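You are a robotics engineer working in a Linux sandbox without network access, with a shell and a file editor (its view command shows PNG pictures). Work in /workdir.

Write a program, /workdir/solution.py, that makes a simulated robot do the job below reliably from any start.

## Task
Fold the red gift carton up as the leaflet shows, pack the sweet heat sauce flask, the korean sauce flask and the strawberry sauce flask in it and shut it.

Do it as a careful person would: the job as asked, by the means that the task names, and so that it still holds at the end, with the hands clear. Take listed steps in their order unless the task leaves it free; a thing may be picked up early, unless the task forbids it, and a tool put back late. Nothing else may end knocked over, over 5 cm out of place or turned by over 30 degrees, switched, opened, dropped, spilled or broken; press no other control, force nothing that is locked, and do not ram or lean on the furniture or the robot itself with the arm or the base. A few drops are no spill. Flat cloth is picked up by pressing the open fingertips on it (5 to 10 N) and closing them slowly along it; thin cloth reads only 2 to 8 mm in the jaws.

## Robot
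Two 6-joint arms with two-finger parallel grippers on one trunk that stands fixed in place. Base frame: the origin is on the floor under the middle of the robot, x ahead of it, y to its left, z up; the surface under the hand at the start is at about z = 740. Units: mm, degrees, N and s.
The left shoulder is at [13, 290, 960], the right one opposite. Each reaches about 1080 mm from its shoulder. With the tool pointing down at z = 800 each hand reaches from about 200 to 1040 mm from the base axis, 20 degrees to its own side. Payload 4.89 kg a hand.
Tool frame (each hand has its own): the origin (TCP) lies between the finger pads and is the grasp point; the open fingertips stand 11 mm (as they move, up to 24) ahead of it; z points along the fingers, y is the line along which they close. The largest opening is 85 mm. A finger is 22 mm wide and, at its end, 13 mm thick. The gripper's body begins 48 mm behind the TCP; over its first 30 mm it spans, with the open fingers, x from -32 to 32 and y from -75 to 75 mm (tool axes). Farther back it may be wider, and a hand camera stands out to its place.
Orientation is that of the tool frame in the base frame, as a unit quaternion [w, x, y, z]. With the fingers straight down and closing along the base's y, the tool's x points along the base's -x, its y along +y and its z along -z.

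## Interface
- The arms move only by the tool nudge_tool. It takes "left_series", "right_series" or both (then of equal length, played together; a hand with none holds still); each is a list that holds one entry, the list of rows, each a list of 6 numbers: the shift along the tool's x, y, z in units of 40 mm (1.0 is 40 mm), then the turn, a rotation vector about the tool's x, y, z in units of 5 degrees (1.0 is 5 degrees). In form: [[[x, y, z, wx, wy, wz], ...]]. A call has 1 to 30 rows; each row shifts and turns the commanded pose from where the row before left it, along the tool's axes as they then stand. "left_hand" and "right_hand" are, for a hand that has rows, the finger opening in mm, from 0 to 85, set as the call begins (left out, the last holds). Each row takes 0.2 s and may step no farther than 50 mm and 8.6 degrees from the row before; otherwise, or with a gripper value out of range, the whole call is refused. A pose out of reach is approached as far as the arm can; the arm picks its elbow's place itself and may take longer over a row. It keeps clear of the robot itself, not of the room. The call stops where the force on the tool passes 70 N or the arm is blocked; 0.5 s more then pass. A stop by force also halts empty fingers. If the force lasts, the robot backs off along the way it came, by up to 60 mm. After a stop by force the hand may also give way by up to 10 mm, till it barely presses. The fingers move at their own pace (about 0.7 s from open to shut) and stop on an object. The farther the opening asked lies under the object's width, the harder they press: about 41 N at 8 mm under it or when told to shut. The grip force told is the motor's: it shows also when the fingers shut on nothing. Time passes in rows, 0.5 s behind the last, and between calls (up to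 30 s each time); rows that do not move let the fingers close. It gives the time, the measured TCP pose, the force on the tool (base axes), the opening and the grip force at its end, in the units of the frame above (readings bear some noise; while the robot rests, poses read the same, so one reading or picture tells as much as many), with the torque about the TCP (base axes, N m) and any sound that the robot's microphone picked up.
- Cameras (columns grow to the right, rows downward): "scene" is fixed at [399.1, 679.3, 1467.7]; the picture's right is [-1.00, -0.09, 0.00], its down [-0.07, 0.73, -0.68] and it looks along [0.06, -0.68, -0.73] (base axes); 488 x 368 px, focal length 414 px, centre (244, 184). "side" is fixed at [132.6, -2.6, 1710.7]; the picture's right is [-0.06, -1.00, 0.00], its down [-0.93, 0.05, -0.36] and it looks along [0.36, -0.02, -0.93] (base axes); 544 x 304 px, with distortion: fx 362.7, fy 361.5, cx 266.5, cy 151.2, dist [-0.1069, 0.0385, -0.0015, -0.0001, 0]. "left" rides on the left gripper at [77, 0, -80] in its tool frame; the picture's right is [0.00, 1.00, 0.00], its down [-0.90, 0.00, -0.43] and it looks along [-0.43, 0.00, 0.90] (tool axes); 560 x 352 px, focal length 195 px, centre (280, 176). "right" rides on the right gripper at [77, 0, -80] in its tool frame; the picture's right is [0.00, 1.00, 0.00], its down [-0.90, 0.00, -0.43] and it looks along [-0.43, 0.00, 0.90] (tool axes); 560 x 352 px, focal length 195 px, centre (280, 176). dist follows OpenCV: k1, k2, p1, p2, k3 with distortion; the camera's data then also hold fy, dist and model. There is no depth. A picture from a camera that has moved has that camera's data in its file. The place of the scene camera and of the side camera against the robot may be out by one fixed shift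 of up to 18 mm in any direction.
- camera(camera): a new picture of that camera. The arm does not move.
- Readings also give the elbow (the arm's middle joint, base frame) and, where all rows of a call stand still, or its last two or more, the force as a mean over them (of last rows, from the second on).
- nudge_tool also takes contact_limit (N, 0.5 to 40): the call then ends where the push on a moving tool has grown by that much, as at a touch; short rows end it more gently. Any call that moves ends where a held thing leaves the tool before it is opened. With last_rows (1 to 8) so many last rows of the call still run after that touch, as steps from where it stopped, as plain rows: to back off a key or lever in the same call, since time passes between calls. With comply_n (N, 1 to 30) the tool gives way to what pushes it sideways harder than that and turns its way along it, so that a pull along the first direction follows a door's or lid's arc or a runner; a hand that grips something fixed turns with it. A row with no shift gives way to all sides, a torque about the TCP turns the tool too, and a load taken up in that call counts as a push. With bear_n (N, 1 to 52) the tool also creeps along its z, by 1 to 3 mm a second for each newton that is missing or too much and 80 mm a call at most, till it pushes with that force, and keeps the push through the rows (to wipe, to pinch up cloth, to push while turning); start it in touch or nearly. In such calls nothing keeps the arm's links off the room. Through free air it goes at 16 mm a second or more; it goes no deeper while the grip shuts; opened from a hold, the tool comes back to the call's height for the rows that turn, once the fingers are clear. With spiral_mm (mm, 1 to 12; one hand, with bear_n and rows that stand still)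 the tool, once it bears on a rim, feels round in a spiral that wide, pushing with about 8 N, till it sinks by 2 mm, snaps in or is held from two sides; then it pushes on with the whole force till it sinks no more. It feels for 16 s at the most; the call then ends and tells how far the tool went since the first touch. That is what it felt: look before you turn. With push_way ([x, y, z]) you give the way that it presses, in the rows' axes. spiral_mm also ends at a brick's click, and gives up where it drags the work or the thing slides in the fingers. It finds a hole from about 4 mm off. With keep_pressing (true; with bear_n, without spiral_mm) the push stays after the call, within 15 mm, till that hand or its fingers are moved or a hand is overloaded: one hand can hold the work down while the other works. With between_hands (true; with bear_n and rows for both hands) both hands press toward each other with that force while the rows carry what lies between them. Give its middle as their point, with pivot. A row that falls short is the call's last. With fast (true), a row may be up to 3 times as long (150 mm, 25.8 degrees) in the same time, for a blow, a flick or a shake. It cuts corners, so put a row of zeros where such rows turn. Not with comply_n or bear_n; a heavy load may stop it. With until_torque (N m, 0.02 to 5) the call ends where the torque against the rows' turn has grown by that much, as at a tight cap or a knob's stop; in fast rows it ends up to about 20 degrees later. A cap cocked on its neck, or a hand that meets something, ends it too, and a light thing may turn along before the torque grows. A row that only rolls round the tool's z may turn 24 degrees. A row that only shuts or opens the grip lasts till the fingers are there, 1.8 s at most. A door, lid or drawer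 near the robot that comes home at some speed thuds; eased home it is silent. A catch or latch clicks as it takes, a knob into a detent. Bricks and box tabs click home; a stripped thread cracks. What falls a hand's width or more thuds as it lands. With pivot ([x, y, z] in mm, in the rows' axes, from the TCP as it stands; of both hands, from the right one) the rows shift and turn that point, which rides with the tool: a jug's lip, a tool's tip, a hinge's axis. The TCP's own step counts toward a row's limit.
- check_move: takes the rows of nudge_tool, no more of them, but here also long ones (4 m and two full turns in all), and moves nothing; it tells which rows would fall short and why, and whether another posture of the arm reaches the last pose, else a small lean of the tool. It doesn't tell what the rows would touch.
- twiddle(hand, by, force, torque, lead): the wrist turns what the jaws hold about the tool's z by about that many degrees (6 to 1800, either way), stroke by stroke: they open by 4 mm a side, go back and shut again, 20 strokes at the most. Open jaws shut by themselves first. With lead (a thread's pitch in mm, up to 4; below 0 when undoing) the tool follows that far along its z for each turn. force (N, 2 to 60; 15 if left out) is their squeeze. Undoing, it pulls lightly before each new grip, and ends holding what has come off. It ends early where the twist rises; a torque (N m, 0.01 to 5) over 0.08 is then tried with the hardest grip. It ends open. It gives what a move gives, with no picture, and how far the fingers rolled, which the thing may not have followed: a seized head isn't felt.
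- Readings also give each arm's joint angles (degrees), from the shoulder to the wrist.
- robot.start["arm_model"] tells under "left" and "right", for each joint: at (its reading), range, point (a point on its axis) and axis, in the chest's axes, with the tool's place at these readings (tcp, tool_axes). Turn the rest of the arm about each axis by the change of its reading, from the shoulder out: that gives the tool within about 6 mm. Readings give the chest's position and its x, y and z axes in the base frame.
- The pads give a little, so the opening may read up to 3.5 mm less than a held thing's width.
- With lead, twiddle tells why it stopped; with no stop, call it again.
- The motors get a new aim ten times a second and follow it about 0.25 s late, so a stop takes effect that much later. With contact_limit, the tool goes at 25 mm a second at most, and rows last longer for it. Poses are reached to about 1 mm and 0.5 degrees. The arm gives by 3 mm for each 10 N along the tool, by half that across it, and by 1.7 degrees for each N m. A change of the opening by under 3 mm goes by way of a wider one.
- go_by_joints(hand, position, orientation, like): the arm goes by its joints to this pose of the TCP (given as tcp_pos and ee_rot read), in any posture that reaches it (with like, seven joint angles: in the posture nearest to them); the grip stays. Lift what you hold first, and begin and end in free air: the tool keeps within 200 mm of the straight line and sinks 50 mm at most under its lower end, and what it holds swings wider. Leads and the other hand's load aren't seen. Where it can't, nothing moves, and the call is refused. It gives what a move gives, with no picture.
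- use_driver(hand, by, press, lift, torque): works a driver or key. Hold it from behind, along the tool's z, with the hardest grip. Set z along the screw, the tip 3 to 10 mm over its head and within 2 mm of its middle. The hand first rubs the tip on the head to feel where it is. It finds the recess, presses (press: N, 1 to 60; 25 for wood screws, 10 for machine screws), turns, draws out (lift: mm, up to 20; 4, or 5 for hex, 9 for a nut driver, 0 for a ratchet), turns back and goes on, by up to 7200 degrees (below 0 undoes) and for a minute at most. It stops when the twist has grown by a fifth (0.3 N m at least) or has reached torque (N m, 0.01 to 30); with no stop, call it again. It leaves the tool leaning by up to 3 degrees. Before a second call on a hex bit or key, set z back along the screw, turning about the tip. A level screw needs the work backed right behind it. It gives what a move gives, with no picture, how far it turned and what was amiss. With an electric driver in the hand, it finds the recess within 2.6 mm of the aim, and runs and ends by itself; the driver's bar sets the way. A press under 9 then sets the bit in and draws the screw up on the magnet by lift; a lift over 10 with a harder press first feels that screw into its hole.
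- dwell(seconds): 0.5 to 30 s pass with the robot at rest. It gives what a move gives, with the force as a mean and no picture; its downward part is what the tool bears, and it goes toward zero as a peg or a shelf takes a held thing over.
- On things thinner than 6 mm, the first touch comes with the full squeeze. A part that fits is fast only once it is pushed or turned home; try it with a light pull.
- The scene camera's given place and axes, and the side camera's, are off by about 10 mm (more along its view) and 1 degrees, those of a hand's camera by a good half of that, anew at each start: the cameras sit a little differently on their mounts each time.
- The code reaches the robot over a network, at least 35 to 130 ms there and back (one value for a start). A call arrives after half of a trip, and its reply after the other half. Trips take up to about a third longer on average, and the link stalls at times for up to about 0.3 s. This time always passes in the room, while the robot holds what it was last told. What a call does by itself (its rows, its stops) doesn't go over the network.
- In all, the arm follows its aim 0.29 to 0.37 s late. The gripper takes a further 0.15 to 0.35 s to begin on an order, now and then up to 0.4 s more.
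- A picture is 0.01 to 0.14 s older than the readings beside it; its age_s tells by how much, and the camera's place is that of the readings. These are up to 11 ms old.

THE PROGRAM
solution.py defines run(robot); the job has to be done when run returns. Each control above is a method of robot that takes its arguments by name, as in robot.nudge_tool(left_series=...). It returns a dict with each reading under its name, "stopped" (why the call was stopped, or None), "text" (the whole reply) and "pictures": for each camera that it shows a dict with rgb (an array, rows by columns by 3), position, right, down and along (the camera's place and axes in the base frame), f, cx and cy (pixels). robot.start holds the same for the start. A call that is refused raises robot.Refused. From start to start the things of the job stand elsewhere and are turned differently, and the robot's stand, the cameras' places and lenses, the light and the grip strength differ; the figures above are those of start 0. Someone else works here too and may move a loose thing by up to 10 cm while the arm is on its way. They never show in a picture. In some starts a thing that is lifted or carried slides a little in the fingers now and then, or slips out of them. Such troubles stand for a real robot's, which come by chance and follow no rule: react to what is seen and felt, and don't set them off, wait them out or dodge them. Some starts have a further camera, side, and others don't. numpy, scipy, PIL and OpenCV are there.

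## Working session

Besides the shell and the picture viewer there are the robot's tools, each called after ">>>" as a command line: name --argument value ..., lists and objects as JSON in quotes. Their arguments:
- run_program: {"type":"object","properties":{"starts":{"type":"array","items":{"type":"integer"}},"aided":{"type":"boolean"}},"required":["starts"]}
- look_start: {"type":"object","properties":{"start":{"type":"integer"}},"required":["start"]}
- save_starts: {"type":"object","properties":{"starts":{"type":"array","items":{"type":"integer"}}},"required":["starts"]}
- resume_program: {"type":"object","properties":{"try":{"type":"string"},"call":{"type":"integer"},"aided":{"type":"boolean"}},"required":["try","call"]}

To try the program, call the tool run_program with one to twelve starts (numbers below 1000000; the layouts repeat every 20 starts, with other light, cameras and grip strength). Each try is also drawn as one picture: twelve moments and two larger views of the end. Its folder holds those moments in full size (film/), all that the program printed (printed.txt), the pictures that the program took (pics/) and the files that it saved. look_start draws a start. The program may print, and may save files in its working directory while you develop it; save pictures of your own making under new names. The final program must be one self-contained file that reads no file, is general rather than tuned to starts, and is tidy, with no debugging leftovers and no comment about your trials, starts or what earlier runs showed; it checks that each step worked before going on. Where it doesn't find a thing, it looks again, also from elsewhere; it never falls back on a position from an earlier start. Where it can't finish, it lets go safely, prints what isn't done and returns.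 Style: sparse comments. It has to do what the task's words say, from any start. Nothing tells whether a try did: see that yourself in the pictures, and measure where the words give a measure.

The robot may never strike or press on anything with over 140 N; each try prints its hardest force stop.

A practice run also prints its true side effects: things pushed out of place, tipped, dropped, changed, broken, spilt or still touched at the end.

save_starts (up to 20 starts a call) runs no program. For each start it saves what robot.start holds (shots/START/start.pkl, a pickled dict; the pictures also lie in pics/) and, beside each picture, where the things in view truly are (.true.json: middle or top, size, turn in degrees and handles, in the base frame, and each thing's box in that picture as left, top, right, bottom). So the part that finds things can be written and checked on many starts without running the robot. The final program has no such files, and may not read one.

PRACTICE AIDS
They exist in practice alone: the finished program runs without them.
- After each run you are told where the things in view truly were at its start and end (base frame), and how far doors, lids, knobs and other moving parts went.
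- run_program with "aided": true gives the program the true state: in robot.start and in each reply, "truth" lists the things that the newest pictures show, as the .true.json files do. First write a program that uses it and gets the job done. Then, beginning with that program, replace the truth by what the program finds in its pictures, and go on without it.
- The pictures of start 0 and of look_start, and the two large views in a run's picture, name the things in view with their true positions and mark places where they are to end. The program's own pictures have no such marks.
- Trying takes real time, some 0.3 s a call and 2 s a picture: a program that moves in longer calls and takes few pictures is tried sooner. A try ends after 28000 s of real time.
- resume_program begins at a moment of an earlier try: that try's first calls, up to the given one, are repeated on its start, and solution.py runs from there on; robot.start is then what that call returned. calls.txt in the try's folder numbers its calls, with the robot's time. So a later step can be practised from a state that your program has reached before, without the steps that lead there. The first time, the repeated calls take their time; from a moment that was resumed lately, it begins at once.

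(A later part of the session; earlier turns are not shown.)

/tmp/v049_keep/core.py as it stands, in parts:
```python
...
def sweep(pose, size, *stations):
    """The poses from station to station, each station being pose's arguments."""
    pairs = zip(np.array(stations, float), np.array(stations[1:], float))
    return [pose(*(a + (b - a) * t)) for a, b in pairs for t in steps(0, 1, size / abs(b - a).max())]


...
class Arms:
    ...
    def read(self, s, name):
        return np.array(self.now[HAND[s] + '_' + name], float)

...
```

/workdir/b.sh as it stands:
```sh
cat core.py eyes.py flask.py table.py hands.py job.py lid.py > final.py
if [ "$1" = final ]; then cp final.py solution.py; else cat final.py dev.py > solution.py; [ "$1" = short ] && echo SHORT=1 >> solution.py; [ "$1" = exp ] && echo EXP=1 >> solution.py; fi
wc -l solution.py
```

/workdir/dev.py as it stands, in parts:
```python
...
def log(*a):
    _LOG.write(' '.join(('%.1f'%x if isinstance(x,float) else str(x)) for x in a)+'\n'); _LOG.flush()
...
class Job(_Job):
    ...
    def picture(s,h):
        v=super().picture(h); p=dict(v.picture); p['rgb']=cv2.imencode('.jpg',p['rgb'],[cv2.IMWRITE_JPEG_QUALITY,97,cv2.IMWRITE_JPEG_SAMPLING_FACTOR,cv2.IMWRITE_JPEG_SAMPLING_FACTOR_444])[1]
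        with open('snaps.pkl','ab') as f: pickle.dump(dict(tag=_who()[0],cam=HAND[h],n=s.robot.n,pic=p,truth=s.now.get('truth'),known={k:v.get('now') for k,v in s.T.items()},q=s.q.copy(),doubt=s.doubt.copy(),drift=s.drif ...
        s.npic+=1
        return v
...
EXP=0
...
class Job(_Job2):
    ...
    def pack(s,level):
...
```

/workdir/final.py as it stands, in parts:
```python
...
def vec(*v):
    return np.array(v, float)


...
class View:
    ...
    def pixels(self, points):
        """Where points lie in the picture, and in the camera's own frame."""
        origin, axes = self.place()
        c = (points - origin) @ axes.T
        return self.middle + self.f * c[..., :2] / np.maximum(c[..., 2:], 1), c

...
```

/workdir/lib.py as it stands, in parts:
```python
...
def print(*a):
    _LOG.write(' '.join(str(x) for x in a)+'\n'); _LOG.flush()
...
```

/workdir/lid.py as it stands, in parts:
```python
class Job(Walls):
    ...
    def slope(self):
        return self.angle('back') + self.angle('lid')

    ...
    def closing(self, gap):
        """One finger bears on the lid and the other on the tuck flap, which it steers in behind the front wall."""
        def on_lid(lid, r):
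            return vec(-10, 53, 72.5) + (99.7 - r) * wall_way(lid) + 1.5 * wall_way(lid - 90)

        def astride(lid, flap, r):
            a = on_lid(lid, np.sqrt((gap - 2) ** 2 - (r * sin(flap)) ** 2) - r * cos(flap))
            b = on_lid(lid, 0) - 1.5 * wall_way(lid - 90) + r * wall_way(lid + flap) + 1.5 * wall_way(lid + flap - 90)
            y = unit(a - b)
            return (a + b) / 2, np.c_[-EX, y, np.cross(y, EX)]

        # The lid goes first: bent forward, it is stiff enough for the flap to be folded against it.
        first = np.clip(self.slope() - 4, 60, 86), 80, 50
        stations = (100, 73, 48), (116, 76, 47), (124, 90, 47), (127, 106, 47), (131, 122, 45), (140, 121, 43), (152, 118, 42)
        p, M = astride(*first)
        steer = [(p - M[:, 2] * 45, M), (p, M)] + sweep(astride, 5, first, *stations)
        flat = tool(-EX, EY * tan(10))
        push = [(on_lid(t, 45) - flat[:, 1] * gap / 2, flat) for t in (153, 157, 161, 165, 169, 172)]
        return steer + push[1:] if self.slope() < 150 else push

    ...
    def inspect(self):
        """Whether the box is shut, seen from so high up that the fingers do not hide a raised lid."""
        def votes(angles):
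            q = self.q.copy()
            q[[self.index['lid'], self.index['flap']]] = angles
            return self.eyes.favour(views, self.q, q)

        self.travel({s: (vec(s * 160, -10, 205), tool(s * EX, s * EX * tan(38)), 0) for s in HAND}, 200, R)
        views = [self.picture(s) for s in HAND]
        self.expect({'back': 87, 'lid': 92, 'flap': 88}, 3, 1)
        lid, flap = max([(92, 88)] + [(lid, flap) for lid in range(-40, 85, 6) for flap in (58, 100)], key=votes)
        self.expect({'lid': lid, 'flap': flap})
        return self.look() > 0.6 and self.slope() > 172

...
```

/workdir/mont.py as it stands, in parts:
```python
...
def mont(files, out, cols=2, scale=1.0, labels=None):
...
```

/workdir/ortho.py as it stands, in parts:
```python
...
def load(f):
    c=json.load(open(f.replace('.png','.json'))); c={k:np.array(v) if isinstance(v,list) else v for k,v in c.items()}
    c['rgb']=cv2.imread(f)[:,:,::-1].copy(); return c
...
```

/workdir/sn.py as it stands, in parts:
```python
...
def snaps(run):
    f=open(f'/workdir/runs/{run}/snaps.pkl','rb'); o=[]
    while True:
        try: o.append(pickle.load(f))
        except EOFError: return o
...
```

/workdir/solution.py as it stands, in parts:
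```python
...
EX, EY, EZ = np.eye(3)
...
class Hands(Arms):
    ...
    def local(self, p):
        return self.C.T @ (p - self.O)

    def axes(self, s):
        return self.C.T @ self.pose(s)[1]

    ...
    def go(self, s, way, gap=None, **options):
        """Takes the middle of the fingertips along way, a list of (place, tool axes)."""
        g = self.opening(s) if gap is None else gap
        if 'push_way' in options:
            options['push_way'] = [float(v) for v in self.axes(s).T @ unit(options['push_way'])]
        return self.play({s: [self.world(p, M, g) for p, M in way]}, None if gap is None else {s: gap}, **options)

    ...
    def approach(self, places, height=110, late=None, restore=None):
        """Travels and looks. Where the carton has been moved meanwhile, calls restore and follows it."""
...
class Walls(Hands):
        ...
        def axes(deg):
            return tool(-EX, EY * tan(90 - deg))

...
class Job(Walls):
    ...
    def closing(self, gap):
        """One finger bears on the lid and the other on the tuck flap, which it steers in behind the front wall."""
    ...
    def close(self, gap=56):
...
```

```bash
cd /workdir; cat flask.py dev.py ft.py mock.py
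```

```text
FLASKS = 'sweet heat', 'korean', 'strawberry'


def find_flask(view, name, middle, far, top=21):
    """The middle and the yaw of the named flask within far of middle, by the print and the colours of its label."""
    middle = vec(*middle[:2], TABLE + top)
    white = np.sqrt(np.maximum(view.rgb[..., 1] - np.maximum(view.rgb[..., 0] - view.rgb[..., 1], 0), 25))
    # The brightest spots are either glare on the glossy flask or, in strong light, the label itself.
    whites = np.dstack([white] + [np.where(morph(view.rgb.min(2) > level, cv2.MORPH_DILATE, 7), 7, white) for level in (215, 245)])
    whites = cv2.GaussianBlur(whites, (0, 0), view.f / max(80, view.pixels(middle)[1][2]))
    colours = np.dstack([view.tint + np.float32((0.17, 0.2)), np.ones_like(white)])

    def grid(more, pitch):
        return np.meshgrid(*(pitch * np.arange(-((d + more) // pitch), (d + more) // pitch + 1) for d in (35, 20)))

    def mean(layer, part):
        return cv2.matchTemplate(layer, part / part.sum(), cv2.TM_CCORR)

    def match(middle, far, yaw, pitch):
        def band(y0, width, length):
            return np.float32(np.clip((width - abs(y - y0)) / pitch + 0.5, 0, 1) * np.clip((length - abs(x)) / pitch + 0.5, 0, 1))

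        x, y = grid(0, pitch)
        word = band(2, 5, 17 if name == 'korean' else 25)
        look = band(-4.5, 14.5, 29.5) - 0.55 * word - 0.15 * band(-10, 2, 22) + 0.35 * band(16, 2.5, 17)
        plain, head = band(-11, 6, 27), band(16, 4, 29)
        x, y = grid(far, pitch)
        places = middle + np.stack([x, y, 0 * x], -1) @ turn(EZ, yaw).T
        uv, c = view.pixels(places)
        uv[c[..., 2] < 10] = -9
        u, v, seen = cv2.split(sample(colours, uv))
        red, yellow = mean(u, head), mean(v, head)
        kinds = (red > 0.4) & (abs(yellow / red.clip(0.4)) < 0.25), (abs(red) < 0.2) & (yellow < 0.05), (red > 0.2) & (yellow < -0.25 * red)
        look = cv2.GaussianBlur(look, (0, 0), 1.8 / pitch)
        score = np.max([cv2.matchTemplate(w, look, cv2.TM_CCOEFF_NORMED) * (mean(w, plain) > mean(w, head) + 2.5)
                        for w in cv2.split(sample(whites, uv))], 0)
        score *= kinds[FLASKS.index(name)] & (mean(seen, plain + head) > 0.95)
        i, j = np.unravel_index(score.argmax(), score.shape)
        return score[i, j], yaw, places[i + len(look) // 2, j + len(look.T) // 2]

    rough = sorted(match(middle, far + 10, yaw, 2.5) for yaw in range(0, 360, 10))[-5:]
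    fine = [match(place, 6, yaw + d, 1) for _, yaw, place in rough for d in np.arange(-6, 7, 1.5)]
    score, yaw, label = max(fine, key=lambda found: found[0])
    return (label + turn(EZ, yaw) @ (10, 2, 0), yaw) if score > 0.77 else None


import pickle,sys,time as _time
_LOG=open('log.txt','w')
np.set_printoptions(precision=1,suppress=True,linewidth=250)
def log(*a):
    _LOG.write(' '.join(('%.1f'%x if isinstance(x,float) else str(x)) for x in a)+'\n'); _LOG.flush()
_NAMES={'front':'front wall','back':'back wall','lid':'lid','flap':'tuck flap'}
for _h in HAND.values():
    for _a,_b in {'front ear':'front ear','back ear':'back ear','wing':'lid wing','outer':'outer wall','top':'wall top','inner':'inner wall'}.items(): _NAMES[_h+' '+_a]=_h+' '+_b
_SHORT={k:''.join(w[0] for w in k.split()) if ' ' in k else k[:2] for k in _NAMES}
def _who(skip=('play','go','shift','grip','look','confirm','approach','travel','picture','take','_who','keep_hold','press','hold_down','<listcomp>','<genexpr>')):
    f=sys._getframe(1); o=[]
    while f:
        n=f.f_code.co_name
        if n in skip and not o: last=n
        elif n not in('run','_run'):
            return '%s:%d'%(n,f.f_lineno), last
        else: return n,''
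        f=f.f_back
class Count:
    def __init__(s,robot): s.r=robot; s.n=0; s.start=robot.start; s.Refused=robot.Refused
    def __getattr__(s,k):
        def f(**a):
            s.n+=1; return getattr(s.r,k)(**a)
        return f
_Job=Job
class Job(_Job):
    def __init__(s,robot):
        super().__init__(Count(robot)); s.T={}; s.fresh=set(); s.note(robot.start); s.npic=0; s.first=s.T.get('red gift carton')
    def note(s,r):
        for t in r.get('truth') or []: k=t['name'].replace('red gift carton ',''); s.T[k]=t; s.fresh.add(k)
    def take(s,r):
        super().take(r); s.note(r); t=r.get('text','')
        if r.get('stopped') and 'changed by as much' not in r['stopped']: log('   STOP',r['stopped'][:130])
        for l in t.split('\n'):
            if any(w in l for w in('short','sound','click','heard','thud')): log('   TXT',l[:160])
        return r
    def play(s,ways,*a,**k):
        r=super().play(ways,*a,**k); w=_who()
        for h in ways:
            o=[x for x in HAND if x not in ways and np.linalg.norm(s.felt(x))>3]
            log('  %s %s'%w,HAND[h][0],s.tip(h),'F',s.felt(h),'g',s.opening(h),*(['other',s.felt(o[0])] if o else []))
        return r
    def picture(s,h):
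        v=super().picture(h); p=dict(v.picture); p['rgb']=cv2.imencode('.jpg',p['rgb'],[cv2.IMWRITE_JPEG_QUALITY,97,cv2.IMWRITE_JPEG_SAMPLING_FACTOR,cv2.IMWRITE_JPEG_SAMPLING_FACTOR_444])[1]
        with open('snaps.pkl','ab') as f: pickle.dump(dict(tag=_who()[0],cam=HAND[h],n=s.robot.n,pic=p,truth=s.now.get('truth'),known={k:v.get('now') for k,v in s.T.items()},q=s.q.copy(),doubt=s.doubt.copy(),drift=s.drift.copy(),mounts=s.eyes.mounts.copy(),wood=dict(s.eyes.wood),now={k:v for k,v in s.now.items() if k not in('pictures','truth','text','arm_model')}),f)
        s.npic+=1
        return v
    def look(s,*a,**k):
        s.fresh=set(); q0=s.q.copy(); share=super().look(*a,**k); c=s.T.get('red gift carton'); o=''
        for n,j in s.index.items():
            t=s.T[_NAMES[n]]['now'] if _NAMES[n] in s.fresh else None
            if abs(s.q[j])>3.5 or (t and abs(t)>3.5): o+=' %s=%d'%(_SHORT[n],round(s.q[j]))+('' if t is None or abs(t-s.q[j])<3.5 else '(%d)'%round(t))
        e=''
        if c and 'red gift carton' in s.fresh: e='err %s %.1f%s'%(s.C.T@vec(*(s.q[:2]-c['centre'][:2]),0)*1,s.q[2]-c['yaw'],' tilt%d'%c['tilt'] if c['tilt'] else ''); e=e.replace('  0. ]',']').replace(' 0. ]',']')
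        log('LOOK',_who()[0],'p%d t%d'%(s.npic-2,s.now['time']),'%.2f'%share,s.q[:3],'moved %.0f'%Table.apart(q0[:3],s.q[:3]),e,'|'+o)
        return share
    def survey(s):
        super().survey(); t=s.table; B=t.goal(False,vec(515,250,-86)); A=t.goal(True,B)
        log('SURVEY',s.q[:3],'front',t.front,'back',t.back,'A',A,t.cramp(A,True),'B',B,t.cramp(B,False),s.eyes.mounts.ravel())
    def calibrate(s):
        super().calibrate(); log('CALIB',s.q[:3],s.eyes.mounts.ravel())
        if SHORT:
            s.bring(True); log('CRAMP',s.table.cramp(s.q[:3],True))
            for n in FLASKS:
                for f in s.seek(n): break
            raise Failed('short')
    def drag(s,goal,flat): log('DRAG',s.q[:3],'->',goal); super().drag(goal,flat)
    def let_go(s): log('FAILED',sys.exc_info()[1]); super().let_go()
_find=find_flask
def find_flask(view,name,*a):
    r=_find(view,name,*a); t=_J[0].T.get(name+' sauce flask')
    log('FLASK',name,_who(('find_flask',))[0],r and (r[0][:2],round(r[1])),t and (t['centre'],t['yaw'],t['tilt'])); return r
_J=[]; _init=Job.__init__
def _i(s,r): _J[:]=[s]; _init(s,r)
Job.__init__=_i
SHORT=0
EXP=0
_Job2=Job
class Job(_Job2):
    def truth(s,tag):
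        s.fresh=set(); s.picture(R); s.picture(L)
        log('EXP',tag,*['%s=%s'%(k,s.T[k]['now'] if k in s.fresh else None) for k in('back wall','lid','tuck flap','front wall')],s.T['red gift carton']['centre'],s.T['red gift carton']['yaw'])
    def draw_clear(s,cap,M):
        d=super().draw_clear(cap,M); log('DREW',d); return d
    def pack(s,level):
        if EXP and level==round(s.first['centre'][0])%2:
            for place,yaw in s.seek(FLASKS[level]): break
            end=1 if cos(yaw-225)>0 else -1; ax=vec(cos(yaw),sin(yaw),0); M=s.C.T@tool(end*ax)
            s.travel({R:(vec(*s.local(place)[:2],90),M,70)},130); v=s.picture(R)
            a=find_flask(v,FLASKS[level],place,110); b=find_flask(v,FLASKS[level+1],place,130)
            if a and b:
                place,yaw=a; ax=vec(cos(yaw),sin(yaw),0); M=s.C.T@tool(end*ax); d=s.C.T@(b[0]-place)@M[:,1]
                if 60<abs(d)<95:
                    cap=vec(*s.local(place+ax*48)[:2],7.5); log('CROWD',d)
                    s.go(R,[(cap+EZ*36,M)],26,still=3); s.go(R,[(cap+EZ*22,M),(cap,M)],step=5,contact_limit=6); s.grip(R,0)
                    s.shift(R,M[:,1]*np.sign(d)*(abs(d)-56)+EZ,step=5,contact_limit=4); s.shift(R,EZ*60,gap=26,wait=4,step=20)
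        super().pack(level)
    def shut(s):
        if EXP:
            s.go(R, [(vec(190, -40, 205), tool(-EY))], 0); s.hold_rim(R)
            def at(t):
                M=tool(-EX,EY*tan(np.interp(t,(100,170),(28,10))))
                return vec(-10,53,72.5)+62*wall_way(t)+1.5*wall_way(t-90)+M[:,1]*np.interp(t,(140,175),(13,6)),M
            p,M=at(100); s.travel({L:(p+EY*15,M,0)},240)
            s.go(L,sweep(at,5,[100],[174]),step=10,contact_limit=12); s.go(L,[],still=20,bear_n=15,push_way=-EZ); s.truth('sabotage')
            tip,M=s.tip(L),s.axes(L); s.go(L,[(tip-M[:,2]*d,M) for d in(*range(3,31,3),45,70,100)],loaded=True)
            log('INSPECT',s.inspect(),s.slope())
        super().shut()
from show import *
from multiprocessing import Pool
cv2.setNumThreads(1)
src=open(os.environ.get('F','flask.py')).read() if (os:=__import__('os')) else 0
src=re.sub(r"return \(label \+ (.*), yaw\) if score .* else None",r"return label + \1, yaw, score",src)
g=dict(globals()); exec(src,g); f=g['find_flask']
def one(run):
    out=[]; S=snaps(run)
    for i,s in enumerate(S):
        tag=s['tag'].split(':')[0]
        if tag not in('seek','pick','packed'): continue
        E,_,V=load(run,i,S); v=V[0]; T={t['name']:t for t in s['truth'] or []}
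        for n in FLASKS:
            t=T.get(n+' sauce flask'); mid=vec(*s['now']['right_tcp_pos']); far=dict(seek=260,pick=110,packed=40)[tag]
            if tag=='seek' and (i+len(n))%2: continue
            if tag=='packed': mid=s['q']
            top=t['centre'][2]-731 if t and tag=='packed' else 21
            p,y,sc=f(v,n,mid,far,top)
            e=(np.hypot(*(p[:2]-t['centre'][:2])),(y-t['yaw']+180)%360-180) if t else (99,99)
            d=np.hypot(*(mid[:2]-t['centre'][:2])) if t else 999
            due=d<dict(seek=230,pick=30,packed=30)[tag] and (tag!='packed' or t['centre'][2]==max(u['centre'][2] for k,u in T.items() if 'sauce' in k and np.hypot(*(mid[:2]-u['centre'][:2]))<40))
            out.append((e[0]<8 and abs(e[1])<8,float(sc),run,i,tag,n,p[:2],e,due))
    return out
if __name__=='__main__':
    O=sum(Pool(2).map(one,[r[5:] for a in sys.argv[1:] for r in sorted(glob.glob('runs/'+a+'*'))],1),[])
    np.set_printoptions(precision=2)
    A=sorted([o for o in O if o[8]],key=lambda o:o[1]*o[0]); print('due',len(A),np.percentile([o[1] for o in A],[5,10,50,90]))
    for o in A[:14]: print('  %.2f'%o[1],o[0],o[2][-3:],*o[3:6],np.round(o[7]))
    A=sorted([o for o in O if not o[0]],key=lambda o:-o[1]); print('wrong',len(A))
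    for o in A[:8]: print('  %.2f'%o[1],o[2][-3:],*o[3:6],np.round(o[7]))
    print('err',np.percentile([np.abs(o[7]) for o in O if o[0] and o[4]=='pick' and o[8]],[50,90,100],axis=0))
"""kinematic stand-in for the robot: catches code errors, refusals and near collisions"""
import numpy as np,sys,pickle,kin,os,json,glob
from scipy.spatial.transform import Rotation as Rot
H={-1:'left',1:'right'}
class Refused(Exception): pass
class Mock:
    Refused=Refused
    def __init__(s,n):
        s.start=pickle.load(open(f'/workdir/shots/{n}/start.pkl','rb')); s.t=0; s.calls=0; s.w={}; s.pics=0
        s.T={t['name']:t for f in glob.glob(f'/workdir/shots/{n}/pics/*.true.json') for t in json.load(open(f))['things']}
        s.start['truth']=list(s.T.values())
        s.P={h:(np.array(s.start[H[h]+'_tcp_pos']),Rot.from_quat(np.roll(s.start[H[h]+'_ee_rot'],-1)).as_matrix()) for h in H}
        s.g={h:85. for h in H}; s.f={h:np.zeros(3) for h in H}; s.K={h:kin.ik(h,*s.P[h]) for h in H}; s.step=None
    def frames(s):
        f=sys._getframe(); o=[]
        while f:
            if 'solution' in f.f_code.co_filename: o.append(f)
            f=f.f_back
        return o[::-1]
    def job(s): return [f.f_locals['self'] for f in s.frames() if 'self' in f.f_locals and hasattr(f.f_locals['self'],'O')] or [f.f_locals['s'] for f in s.frames() if hasattr(f.f_locals.get('s'),'O')]
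    def reply(s,text=''):
        r=dict(time=s.t,stopped=None,text=text,pictures={})
        for h in H:
            p,M=s.P[h]; r.update({H[h]+'_tcp_pos':list(p),H[h]+'_ee_rot':list(np.roll(Rot.from_matrix(M).as_quat(),1)),H[h]+'_force':list(s.f[h]),H[h]+'_finger_gap':s.g[h],H[h]+'_joint angles':[0]*7,H[h]+'_grip_force':0})
        return r
    def note(s,k,v,t,at):
        if k not in s.w or v<s.w[k][0]: s.w[k]=(v,t,at)
    def flush(s):
        lim=dict(tip=3,reach=15,own=70,wrist=33,low=10,q7=6,sing=18,q4=3,arms=33,jump=-25,deep=-int(os.environ.get("DEEP",2790)))
        o='  '.join('%s %d %s@%d,%d,%d'%(k,v,t,*at) for k,(v,t,at) in s.w.items() if v<lim[k]); s.w={}
        if o: print('  %5.0f %-22s'%(s.t,s.step),o)
    def nudge_tool(s,left_series=None,right_series=None,left_hand=None,right_hand=None,**o):
        names=[f.f_code.co_name for f in s.frames()]; name='.'.join([n for n in names[1:] if n not in('play','go','<lambda>','f','<module>')][:3])
        if name!=s.step: s.flush(); s.step=name
        S={h:v[0] for h,v in((-1,left_series),(1,right_series)) if v}; n={len(v) for v in S.values()}; assert len(n)==1; n=n.pop(); assert 1<=n<=30
        for h,g in((-1,left_hand),(1,right_hand)):
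            if g is not None: assert 0<=g<=85 and h in S; s.g[h]=max(g,50 if 'pack' in names and g==0 else 0)
        J=s.job()[0]
        for h in S:
            p,M=s.P[h]; s.P[h]=(p-M@(M.T@s.f[h]*np.array([.15,.15,.3])),M); s.f[h]=np.zeros(3)
        for i in range(n):
            for h in S:
                r=np.array(S[h][i]); assert np.isfinite(r).all() and np.linalg.norm(r[:3])*40<=50 and np.linalg.norm(r[3:])*5<=8.6,(name,r)
                p,M=s.P[h]; s.P[h]=(p+M@r[:3]*40,M@Rot.from_rotvec(np.radians(r[3:]*5)).as_matrix())
                old=s.K[h]['q']; k=s.K[h]=kin.ik(h,*s.P[h]); t=H[h][0]; at=J.C.T@(s.P[h][0]-J.O)
                s.note('reach',817-k['D'],t,at); a=kin.own(k); s.note('own',a[0],t+a[1],at); a=kin.low(k); s.note('low',a[0],t+a[1],at); a=kin.wrist(k); s.note('wrist',a[0],t+a[1],at)
                p,M=s.P[h]; g=s.g[h]; s.note('tip',p[2]-740+M[2,2]*(np.sqrt(57.5**2-(g/2-5.7)**2)-33.1)-11*abs(M[2,0])-(g/2+13)*abs(M[2,1]),t,at)
                s.note('q7',175-abs(k['q'][5]),t,at); s.note('sing',90-abs(k['q'][4]-90),t,at); a=kin.deep(k); s.note('deep',-a[0],t+a[1],at); s.note('q4',164-k['q'][2],t,at); s.note('jump',-abs(k['q']-old).max(),t,at)
            if i%2==(n-1)%2: s.note('arms',*kin.apart(s.K[-1],s.K[1]),at)
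        if 'bear_n' in o:
            for h in S:
                p,M=s.P[h]; s.f[h]=-M@np.array(o.get('push_way',[0,0,1.]))*o['bear_n']
        s.t+=n*.2+.7; s.calls+=1
        return s.reply('click' if 'latch' in names and s.g[list(S)[0]]<12 else '')
    def go_by_joints(s,**a): s.t+=1; return s.reply()
    def dwell(s,seconds): s.t+=seconds; return s.reply()
    def camera(s,camera):
        s.pics+=1; r=s.reply(); r['pictures']={camera:s.start['pictures'][camera]}; return r
STUB="""
_B=Job
class Job(_B):
    def survey(s):
        m=s.robot; c=m.T['red gift carton']; V=[s.eyes.view(h,m.start['pictures'][HAND[h]]) for h in HAND]
        s.q[:3]=*c['centre'][:2],c['yaw']; s.table=Table(s.eyes.learn_wood(V,s.q),s.eyes.shape,s.q)
        for x, z, roll in ((560, 1020, 0), (470, 1050, -25), (400, 1000, 20), (640, 1080, 25), (450, 1100, 0)):
            s.play({h: [(vec(x, 110 - h * 215, z), turn(EZ, h * roll) @ tool(-EX))] for h in HAND})
        s.eyes.fit=lambda v,q,*a,**k:Fit(q,q*0,.99,300)
    def picture(s,h): s.robot.pics+=1
    def shut(s):
        if __import__('os').environ.get('HALF'): s.expect({'lid':52,'flap':60,'back':88})
        super().shut()
    def inspect(s):
        s.eyes.favour=lambda *a:0; half=108<s.slope()<150; r=super().inspect()
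        if half: s.expect({'lid':float(__import__('os').environ['HALF']),'flap':60}); return False
        return r
    def press(s,h,f): s.pressing[h]=f
    def keep_hold(s,m): pass
    def on_card(s,h): return True
    def felt(s,h): return super().felt(h)+EZ*20*(__import__('sys')._getframe(1).f_code.co_name=='back_wall')
    def drag(s,g,f): print('   drag',s.q[:3].round(),g.round()); super().drag(g,f)
    def bring(s,f):
        if POSES: s.q[:3]=POSES[not f]
        else: super().bring(f)
def find_flask(view,name,middle,far,top=21):
    t=MOCK.T[name+' sauce flask']; return (vec(*t['centre'][:2],761),t['yaw']) if far>50 else (vec(*middle[:2],top),0)
"""
if __name__=='__main__':
    os.chdir('/tmp'); src=open('/workdir/final.py').read()+STUB
    for n in sys.argv[1:]:
        n,_,poses=n.partition(':')
        print('start',n); m=Mock(int(n)); g=dict(MOCK=m,POSES=poses and eval(poses)); exec(compile(src,'solution.py','exec'),g); g['run'](m); m.flush(); print('  end',round(m.t),'s',m.calls,'calls',m.pics,'pictures')
```

```bash
cd /workdir; mkdir -p old/v054 && cp core.py eyes.py flask.py table.py hands.py job.py lid.py dev.py old/v054/
python3 - <<'E'
s=open('lid.py').read()
a='''        first = np.clip(self.slope() - 4, 60, 86), 80, 50
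        stations = (100, 73, 48), (116, 76, 47), (124, 90, 47), (127, 106, 47), (131, 122, 45), (140, 121, 43), (152, 118, 42)
        p, M = astride(*first)
        steer = [(p - M[:, 2] * 45, M), (p, M)] + sweep(astride, 5, first, *stations)
'''
b='''        stations = ((86, 80, 50), (100, 73, 48), (116, 76, 47), (124, 90, 47), (127, 106, 47), (131, 122, 45),
                    (140, 121, 43), (152, 118, 42))
        p, M = astride(*stations[0])
        back = on_lid(np.clip(self.slope() - 4, 60, 86), 0) - on_lid(86, 0)
        steer = [(p + back - M[:, 2] * 45, M), (p + back, M), (p, M)] + sweep(astride, 5, *stations)
'''
assert a in s; s=s.replace(a,b)
s=s.replace("for flap in (58, 100)]","for flap in (46, 60, 90)]")
open('lid.py','w').write(s)
E
./b.sh final; (time python3 ft.py 054 050_start319 053) 2>&1 | tail -32; HALF=-10 python3 mock.py 18 | tail -12; nproc
```

```text
1356 solution.py
due 193 [0.86 0.89 0.95 0.97]
  0.58 False 381 84 seek strawberry [49. 32.]
  0.62 False 381 88 seek strawberry [ 38. -24.]
  0.60 False 395 74 seek strawberry [50. 58.]
  0.62 False 375 74 seek strawberry [69. -2.]
  0.76 False 375 88 seek sweet heat [ 37. 178.]
  0.61 True 395 76 seek strawberry [ 5. -6.]
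  0.79 True 362 87 pick strawberry [ 1. -2.]
  0.80 True 319 80 seek sweet heat [3. 2.]
  0.84 True 319 84 pick sweet heat [ 2. -1.]
  0.85 True 379 79 pick korean [1. 0.]
  0.86 True 319 81 pick sweet heat [2. 0.]
  0.87 True 319 88 pick sweet heat [2. 0.]
  0.87 True 319 85 pick sweet heat [2. 0.]
  0.88 True 319 76 pick sweet heat [2. 0.]
wrong 158
  0.89 375 88 seek strawberry [ 1. -8.]
  0.82 386 84 seek sweet heat [274.  -6.]
  0.81 375 105 pick strawberry [ 4. 10.]
  0.81 375 76 pick strawberry [ 4. 10.]
  0.80 392 88 seek sweet heat [565. -92.]
  0.77 398 80 seek sweet heat [403.  22.]
  0.77 362 86 seek sweet heat [391.  -4.]
  0.76 383 80 seek sweet heat [438.  30.]
err [[1.48 0.5 ]
 [2.52 1.  ]
 [3.32 2.5 ]]

real	1m57.410s
user	3m30.598s
sys	0m3.823s
    293 inner_walls.seat.approach arms 20 knuck-knuck@-35,0,105
    317 inner_walls.travel     arms 20 knuck-knuck@-35,0,104
    318 inner_walls.hold_down  tip 0 l@-35,0,27
    324 inner_walls.tuck       arms -1 knuck-knuck@62,0,57
    328 inner_walls.latch.bear arms 10 knuck-knuck@79,12,40
    331 inner_walls.bear       tip 1 r@79,15,28  arms 11 knuck-knuck@79,15,28
    334 inner_walls.roll.approach arms 22 knuck-knuck@-35,0,53
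    347 inner_walls.tuck       arms 30 knuck-knuck@-62,0,57
    355 inner_walls.unpress    tip 2 l@-79,15,28
    573 shut.shut.close        arms 30 box-box@-10,-25,106
The carton is folded, packed and shut.
  end 576 s 259 calls 112 pictures
2
```

```bash
cd /workdir; cat show.py it.py lg.sh; ls runs | tail -30; du -sh runs
```

```text
from vt import *
def load(run,i,S=None):
    S=S or snaps(run); E=Eyes(); E.mounts=S[i]['mounts'].copy(); E.wood=S[i]['wood']
    return E,S,[E.view(SIDE[s['cam']],pic(s)) for s in S[i:i+2]]
if __name__=='__main__':
    ims=[];lab=[]
    for a in sys.argv[1:]:
        run,_,I=a.partition(':'); run=glob.glob('runs/*'+run.replace('_','_start'))[-1][5:]; S=snaps(run)
        for i in I.split(','):
            i=int(i); E,S,V=load(run,i,S); j=min(i+2-(S[i]['cam']=='right'),len(S)-1)
            ims.append(draw(E,V[0],S[i]['q'],k=1.5)); lab.append('%s %d %s'%(run,i,S[i]['tag']))
    mont(ims,'v/a.png',2,1,lab)
from show import *
class Fake(Job):
    def __init__(s,E,V,S):
        s.eyes=E; s.index=E.shape.index; s.q,s.doubt,s.drift=S['q'].copy(),S['doubt'].copy(),S['drift'].copy(); s.V={v.s:v for v in V}
    def picture(s,h): return s.V[h]
    def travel(s,*a): pass
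for run in sorted(sum((glob.glob('runs/'+a+'*') for a in sys.argv[1:]),[])):
    run=run[5:]; S=snaps(run); out=[]
    for i,s in enumerate(S):
        if s['cam']=='left' and s['tag'].startswith('inspect'):
            E,_,V=load(run,i,S); F=Fake(E,V,s); t=time.time(); r=F.inspect(); k=S[min(i+3,len(S)-1)]['known']
            out.append('%s %d/%d (%d/%d)'%(r,F.slope(),F.angle('flap'),k['back wall']+k['lid'],k['tuck flap']))
    print(run,'; '.join(out),'%.1fs'%(time.time()-t))
#!/bin/bash
# lg.sh run pattern : compact log
cut -c1-260 $(ls -d /workdir/runs/*$1* | tail -1)/log.txt | sed 's/^LOOK //; s/ lfe=\(89\|90\) lbe=\(89\|90\)//; s/ [lr]o=\(89\|90\) [lr]t=93 [lr]i=86//g; s/ rfe=\(89\|90\) rbe=\(89\|90\)//; s/stopped in row //; s/; the commanded pose is now.*//; s/  */ /g; s/\[ /[/g'
051_start323
051_start326
051_start327
051_start328
051_start329
051_start331
051_start333
051_start336
051_start337
051_start339
052_start341
052_start344
052_start352
052_start359
053_start361
053_start362
053_start364
053_start367
053_start370
053_start375
053_start378
053_start379
054_start381
054_start383
054_start386
054_start387
054_start389
054_start392
054_start395
054_start398
2.3G	runs
```

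```bash
cd /workdir; cat > /tmp/w.py <<'E'
import sys; sys.path.insert(0,'/workdir')
from ft import *
ims=[];lab=[]
for run,i,n in (('054_start386',84,'sweet heat'),('054_start392',88,'sweet heat'),('054_start398',80,'sweet heat'),('053_start362',86,'sweet heat')):
    S=snaps(run); s=S[i]; E,_,V=load(run,i,S); v=V[0]; mid=vec(*s['now']['right_tcp_pos'])
    t=time.time(); p,y,sc=f(v,n,mid,260,21); print(run,p,y,sc,time.time()-t, s['q'][:3])
    im=np.ascontiguousarray(pic(s)['rgb']).copy(); uv=v.pixels(p)[0]; cv2.circle(im,(int(uv[0]),int(uv[1])),12,(0,255,0),1); ims.append(im); lab.append(run)
mont(ims,'v/a.png',2,1,lab)
E
python3 /tmp/w.py
```

```text
054_start386 [535.1 -43.4 761. ] 268.5 0.81904626 0.6040654182434082 [523.2 233.5 -88. ]
054_start392 [ 415.  -321.9  761. ] 180.0 0.79683626 0.6034011840820312 [523.3 235.6 -88.1]
054_start398 [ 584.6 -169.3  761. ] 296.0 0.7720545 0.6042039394378662 [524.4 233.7 -86.5]
053_start362 [ 556.6 -153.2  761. ] 267.0 0.768333 0.6168215274810791 [532.9 234.6 -89.1]
```

View /workdir/v/a.png

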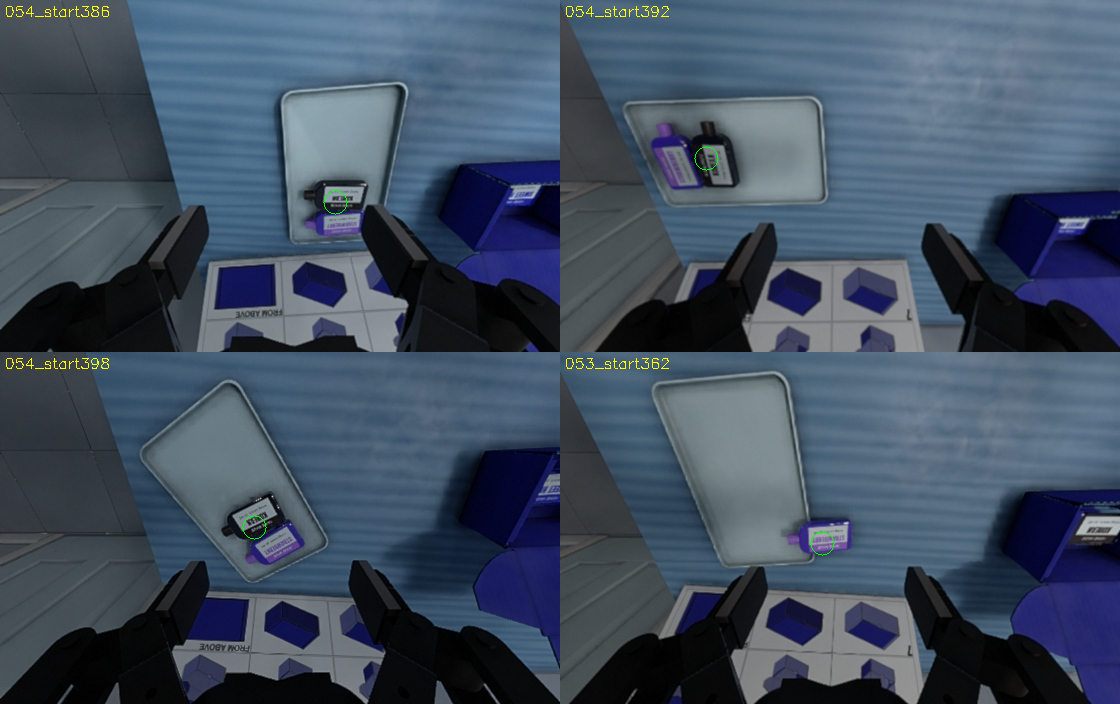

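```bash
cd /workdir; python3 - <<'E'
s=open('dev.py').read()
i=s.index("    def pack(s,level):\n        if EXP")
s=s[:i]+'''    def close(s,gap=56):
        if not EXP or s.slope()>=150: return super().close(gap)
        s.approach({L: (*s.closing(gap)[0], gap)}, 240)
        way=s.closing(gap); cuts=[0,6,10,13,17,21,23,25,len(way)]
        for a,b in zip(cuts,cuts[1:]):
            r=s.go(L,way[a:b],step=8,astep=4,contact_limit=16)
            s.fresh=set(); s.picture(L); T=lambda k:s.T[k]['now']
            log('CLOSE',b,'slope',T('back wall')+T('lid'),'flap',T('tuck flap'),'back',T('back wall'),'fresh',[k in s.fresh for k in('back wall','lid','tuck flap')],s.local(vec(*s.T['red gift carton']['centre']))[:2])
            if r['stopped']: break
        if np.linalg.norm(s.tip(L) - way[-1][0]) < 6:
            s.go(L, [], still=8, bear_n=15, push_way=-EZ)
        tip, M = s.tip(L), s.axes(L)
        s.go(L, [(tip - M[:, 2] * d, M) for d in (*range(3, 31, 3), 45, 70)], loaded=True)
'''
open('dev.py','w').write(s)
E
python3 - <<'E'
import numpy as np
st=np.array(((86, 80, 50), (100, 73, 48), (116, 76, 47), (124, 90, 47), (127, 106, 47), (131, 122, 45),(140, 121, 43), (152, 118, 42)),float)
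n=3
for a,b in zip(st,st[1:]):
    k=int(np.ceil(abs(b-a).max()/5))
    for t in np.arange(1,k+1)/k: n+=1; print(n,(a+(b-a)*t).round(),end='; ')
E
./b.sh exp; python3 -c "import ast;ast.parse(open('solution.py').read())"; rm -rf runs/04[0-5]*/pics runs/0[0-3]*/pics
```

```text
4 [91. 78. 49.]; 5 [95. 75. 49.]; 6 [100.  73.  48.]; 7 [104.  74.  48.]; 8 [108.  74.  48.]; 9 [112.  75.  47.]; 10 [116.  76.  47.]; 11 [119.  81.  47.]; 12 [121.  85.  47.]; 13 [124.  90.  47.]; 14 [125.  94.  47.]; 15 [126.  98.  47.]; 16 [126. 102.  47.]; 17 [127. 106.  47.]; 18 [128. 110.  46.]; 19 [129. 114.  46.]; 20 [130. 118.  46.]; 21 [131. 122.  45.]; 22 [136. 122.  44.]; 23 [140. 121.  43.]; 24 [144. 120.  43.]; 25 [148. 119.  42.]; 26 [152. 118.  42.]; 1456 solution.py
```

>>> run_program --starts '[400,401,402,403,404,405,406,407,408,409,410,411]' --aided true

```text
start 400: the program ran to its end; ended at 693 s after 433 calls; force stops 0; side effects: none; picture: runs/055_start400/film.png
truly, at the start (base frame, mm): red gift carton middle [472.0, 133.0, 741.0], turned -77.0 degrees; sweet heat sauce flask middle [569.0, -274.0, 752.0], turned 79.0 degrees; red gift carton inside top [475.0, 133.0, 743.0], turned -77.0 degrees; korean sauce flask middle [490.0, -254.0, 752.0], turned 72.0 degrees; strawberry sauce flask middle [410.0, -233.0, 752.0], turned 78.0 degrees; cream flask tray middle [489.0, -256.0, 747.0], turned 76.0 degrees; gift carton leaflet middle [803.0, -158.0, 873.0], turned -85.0 degrees; red gift carton left lid wing middle [617.0, 267.0, 741.0], turned to 0.0 degrees (shut 90.0, open 0.0); red gift carton tuck flap middle [719.0, 190.0, 741.0], turned to -0.0 degrees (shut 90.0, open 0.0); red gift carton lid middle [640.0, 172.0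, 741.0], turned to -0.0 degrees (shut 90.0, open 0.0); red gift carton left back ear middle [532.0, 252.0, 741.0], turned to 0.0 degrees (shut 90.0, open 0.0); red gift carton back wall middle [556.0, 152.0, 741.0], turned to -0.0 degrees (shut 90.0, open 0.0); red gift carton right inner wall middle [516.0, -58.0, 741.0], turned to -0.0 degrees (shut 90.0, open 0.0); red gift carton right lid wing middle [661.0, 76.0, 741.0], turned to 0.0 degrees (shut 90.0, open 0.0); red gift carton right wall top middle [507.0, -21.0, 741.0], turned to -0.0 degrees (shut 90.0, open 0.0); red gift carton right back ear middle [578.0, 52.0, 741.0], turned to 0.0 degrees (shut 90.0, open 0.0)
truly, at the end (base frame, mm): red gift carton middle [529.0, 234.0, 741.0], turned -90.0 degrees; sweet heat sauce flask middle [523.0, 232.0, 751.0], turned 90.0 degrees; red gift carton inside top [533.0, 234.0, 743.0], turned -90.0 degrees; korean sauce flask middle [518.0, 233.0, 768.0], turned 90.0 degrees; strawberry sauce flask middle [525.0, 233.0, 785.0], turned 90.0 degrees; red gift carton left wall top middle [529.0, 314.0, 812.0], turned to 91.8 degrees (shut 90.0, open 0.0); red gift carton right wall top middle [529.0, 153.0, 812.0], turned to 91.8 degrees (shut 90.0, open 0.0); red gift carton left outer wall middle [529.0, 317.0, 777.0], turned to 89.6 degrees (shut 90.0, open 0.0); red gift carton left lid wing middle [531.0, 303.0, 784.0], turned to 95.5 degrees (shut 90.0, open 0.0); red gift carton right outer wall middle [529.0, 150.0, 777.0], turned to 89.6 degrees (shut 90.0, open 0.0); red gift carton right lid wing middle [531.0, 164.0, 784.0], turned to 94.9 degrees (shut 90.0, open 0.0); red gift carton left front ear middle [496.0, 314.0, 778.0], turned to 89.4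 degrees (shut 90.0, open 0.0); red gift carton left inner wall middle [529.0, 310.0, 778.0], turned to 87.7 degrees (shut 90.0, open 0.0); red gift carton right front ear middle [497.0, 153.0, 778.0], turned to 89.4 degrees (shut 90.0, open 0.0); red gift carton right inner wall middle [529.0, 157.0, 778.0], turned to 87.6 degrees (shut 90.0, open 0.0); red gift carton left back ear middle [557.0, 314.0, 775.0], turned to 89.5 degrees (shut 90.0, open 0.0)
truly, parts that move: red gift carton left lid wing turns from 90 (shut) to 0 (open) degrees: 0 at the start, 0 to 168.6 on the way, 95.5 at the end; red gift carton tuck flap turns from 90 (shut) to 0 (open) degrees: -0 at the start, -16.1 to 113.5 on the way, 88 at the end; red gift carton lid turns from 90 (shut) to 0 (open) degrees: -0 at the start, -87.8 to 91.6 on the way, 91.5 at the end; red gift carton left back ear turns from 90 (shut) to 0 (open) degrees: 0 at the start, -78.8 to 150.4 on the way, 89.5 at the end; red gift carton back wall turns from 90 (shut) to 0 (open) degrees: -0 at the start, -0 to 166.1 on the way, 84.3 at the end; red gift carton right inner wall turns from 90 (shut) to 0 (open) degrees: -0 at the start, -0.1 to 135.9 on the way, 87.6 at the end; red gift carton right lid wing turns from 90 (shut) to 0 (open) degrees: 0 at the start, 0 to 167.4 on the way, 94.9 at the end; red gift carton right wall top turns from 90 (shut) to 0 (open) degrees: -0 at the start, -0 to 94.4 on the way, 91.8 at the end
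The carton is folded, packed and shut.

start 401: the program ran to its end; ended at 751 s after 445 calls; force stops 0; side effects: none; picture: runs/055_start401/film.png
truly, at the start (base frame, mm): red gift carton middle [325.0, 329.0, 741.0], turned -74.0 degrees; sweet heat sauce flask middle [464.0, -120.0, 752.0], turned 74.0 degrees; red gift carton inside top [328.0, 330.0, 743.0], turned -74.0 degrees; korean sauce flask middle [387.0, -93.0, 752.0], turned 67.0 degrees; strawberry sauce flask middle [309.0, -66.0, 752.0], turned 73.0 degrees; gift carton leaflet middle [717.0, -50.0, 873.0], turned -93.0 degrees; red gift carton tuck flap middle [569.0, 398.0, 741.0], turned to -0.0 degrees (shut 90.0, open 0.0); red gift carton lid middle [490.0, 376.0, 741.0], turned to -0.0 degrees (shut 90.0, open 0.0); red gift carton left lid wing middle [463.0, 470.0, 741.0], turned to 0.0 degrees (shut 90.0, open 0.0); red gift carton right lid wing middle [516.0, 281.0, 741.0], turned to 0.0 degrees (shut 90.0, open 0.0); red gift carton back wall middle [408.0, 353.0, 741.0], turned to -0.0 degrees (shut 90.0, open 0.0); cream flask tray middle [386.0, -95.0, 747.0], turned 71.0 degrees; red gift carton left back ear middle [379.0, 451.0, 741.0], turned to 0.0 degrees (shut 90.0, open 0.0); red gift carton right back ear middle [435.0, 253.0, 741.0], turned to 0.0 degrees (shut 90.0, open 0.0); red gift carton right inner wall middle [378.0, 141.0, 741.0], turned to -0.0 degrees (shut 90.0, open 0.0); green napkin middle [714.0, 691.0, 755.0]
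truly, at the end (base frame, mm): red gift carton middle [533.0, 232.0, 741.0], turned -88.0 degrees; sweet heat sauce flask middle [527.0, 231.0, 751.0], turned 92.0 degrees; red gift carton inside top [537.0, 233.0, 743.0], turned -88.0 degrees; korean sauce flask middle [528.0, 231.0, 768.0], turned 92.0 degrees; strawberry sauce flask middle [531.0, 230.0, 785.0], turned 92.0 degrees; red gift carton right wall top middle [536.0, 152.0, 812.0], turned to 92.5 degrees (shut 90.0, open 0.0); red gift carton left wall top middle [530.0, 312.0, 812.0], turned to 91.0 degrees (shut 90.0, open 0.0); red gift carton right outer wall middle [536.0, 149.0, 777.0], turned to 89.6 degrees (shut 90.0, open 0.0); red gift carton right lid wing middle [538.0, 162.0, 784.0], turned to 93.9 degrees (shut 90.0, open 0.0); red gift carton left outer wall middle [530.0, 316.0, 777.0], turned to 89.6 degrees (shut 90.0, open 0.0); red gift carton left lid wing middle [533.0, 302.0, 784.0], turned to 94.4 degrees (shut 90.0, open 0.0); red gift carton right front ear middle [505.0, 151.0, 777.0], turned to 89.4 degrees (shut 90.0, open 0.0); red gift carton right inner wall middle [536.0, 156.0, 778.0], turned to 86.9 degrees (shut 90.0, open 0.0); red gift carton left inner wall middle [530.0, 309.0, 778.0], turned to 88.4 degrees (shut 90.0, open 0.0); red gift carton left front ear middle [498.0, 311.0, 777.0], turned to 89.4 degrees (shut 90.0, open 0.0); red gift carton left back ear middle [558.0, 313.0, 775.0], turned to 89.5 degrees (shut 90.0, open 0.0)
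truly, parts that move: red gift carton tuck flap turns from 90 (shut) to 0 (open) degrees: -0 at the start, -16.3 to 115.1 on the way, 88 at the end; red gift carton lid turns from 90 (shut) to 0 (open) degrees: -0 at the start, -87.2 to 91.6 on the way, 91.5 at the end; red gift carton left lid wing turns from 90 (shut) to 0 (open) degrees: 0 at the start, 0 to 166.2 on the way, 94.4 at the end; red gift carton right lid wing turns from 90 (shut) to 0 (open) degrees: 0 at the start, 0 to 166.9 on the way, 93.9 at the end; red gift carton back wall turns from 90 (shut) to 0 (open) degrees: -0 at the start, -0 to 166.1 on the way, 84.3 at the end; red gift carton left back ear turns from 90 (shut) to 0 (open) degrees: 0 at the start, -78.7 to 147.4 on the way, 89.5 at the end; red gift carton right back ear turns from 90 (shut) to 0 (open) degrees: 0 at the start, -78.7 to 145.1 on the way, 89.5 at the end; red gift carton right inner wall turns from 90 (shut) to 0 (open) degrees: -0 at the start, -0.1 to 134.4 on the way, 86.9 at the end
The carton is folded, packed and shut.

start 402: the program ran to its end; ended at 732 s after 437 calls; force stops 0; side effects: none; picture: runs/055_start402/film.png
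truly, at the start (base frame, mm): red gift carton middle [500.0, 128.0, 741.0], turned -65.0 degrees; sweet heat sauce flask middle [395.0, -262.0, 752.0], turned -83.0 degrees; red gift carton inside top [504.0, 130.0, 743.0], turned -65.0 degrees; korean sauce flask middle [476.0, -256.0, 752.0], turned -90.0 degrees; strawberry sauce flask middle [558.0, -250.0, 752.0], turned -84.0 degrees; gift carton leaflet middle [768.0, -208.0, 873.0], turned -95.0 degrees; cream flask tray middle [476.0, -253.0, 747.0], turned -86.0 degrees; red gift carton lid middle [657.0, 200.0, 741.0], turned to -0.0 degrees (shut 90.0, open 0.0); red gift carton left lid wing middle [615.0, 289.0, 741.0], turned to 0.0 degrees (shut 90.0, open 0.0); red gift carton back wall middle [579.0, 164.0, 741.0], turned to -0.0 degrees (shut 90.0, open 0.0); red gift carton left back ear middle [535.0, 257.0, 741.0], turned to 0.0 degrees (shut 90.0, open 0.0); red gift carton tuck flap middle [731.0, 234.0, 741.0], turned to -0.0 degrees (shut 90.0, open 0.0); red gift carton right lid wing middle [697.0, 110.0, 741.0], turned to 0.0 degrees (shut 90.0, open 0.0); red gift carton right back ear middle [621.0, 70.0, 741.0], turned to 0.0 degrees (shut 90.0, open 0.0); red gift carton left outer wall middle [451.0, 236.0, 741.0], turned to 0.0 degrees (shut 90.0, open 0.0); red gift carton left wall top middle [434.0, 272.0, 741.0], turned to -0.0 degrees (shut 90.0, open 0.0)
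truly, at the end (base frame, mm): red gift carton middle [534.0, 234.0, 741.0], turned -86.0 degrees; sweet heat sauce flask middle [532.0, 230.0, 751.0], turned -88.0 degrees; red gift carton inside top [538.0, 234.0, 743.0], turned -86.0 degrees; korean sauce flask middle [533.0, 227.0, 768.0], turned -86.0 degrees; strawberry sauce flask middle [531.0, 230.0, 785.0], turned -86.0 degrees; red gift carton left wall top middle [528.0, 314.0, 812.0], turned to 91.1 degrees (shut 90.0, open 0.0); red gift carton right wall top middle [540.0, 154.0, 812.0], turned to 92.1 degrees (shut 90.0, open 0.0); red gift carton left outer wall middle [528.0, 317.0, 777.0], turned to 89.6 degrees (shut 90.0, open 0.0); red gift carton left lid wing middle [531.0, 304.0, 784.0], turned to 93.8 degrees (shut 90.0, open 0.0); red gift carton right outer wall middle [540.0, 150.0, 777.0], turned to 89.6 degrees (shut 90.0, open 0.0); red gift carton right lid wing middle [541.0, 164.0, 784.0], turned to 94.2 degrees (shut 90.0, open 0.0); red gift carton left front ear middle [497.0, 311.0, 777.0], turned to 89.4 degrees (shut 90.0, open 0.0); red gift carton left inner wall middle [528.0, 310.0, 778.0], turned to 88.3 degrees (shut 90.0, open 0.0); red gift carton right front ear middle [509.0, 152.0, 777.0], turned to 89.4 degrees (shut 90.0, open 0.0); red gift carton right inner wall middle [539.0, 158.0, 778.0], turned to 87.3 degrees (shut 90.0, open 0.0); red gift carton right back ear middle [568.0, 156.0, 775.0], turned to 89.5 degrees (shut 90.0, open 0.0)
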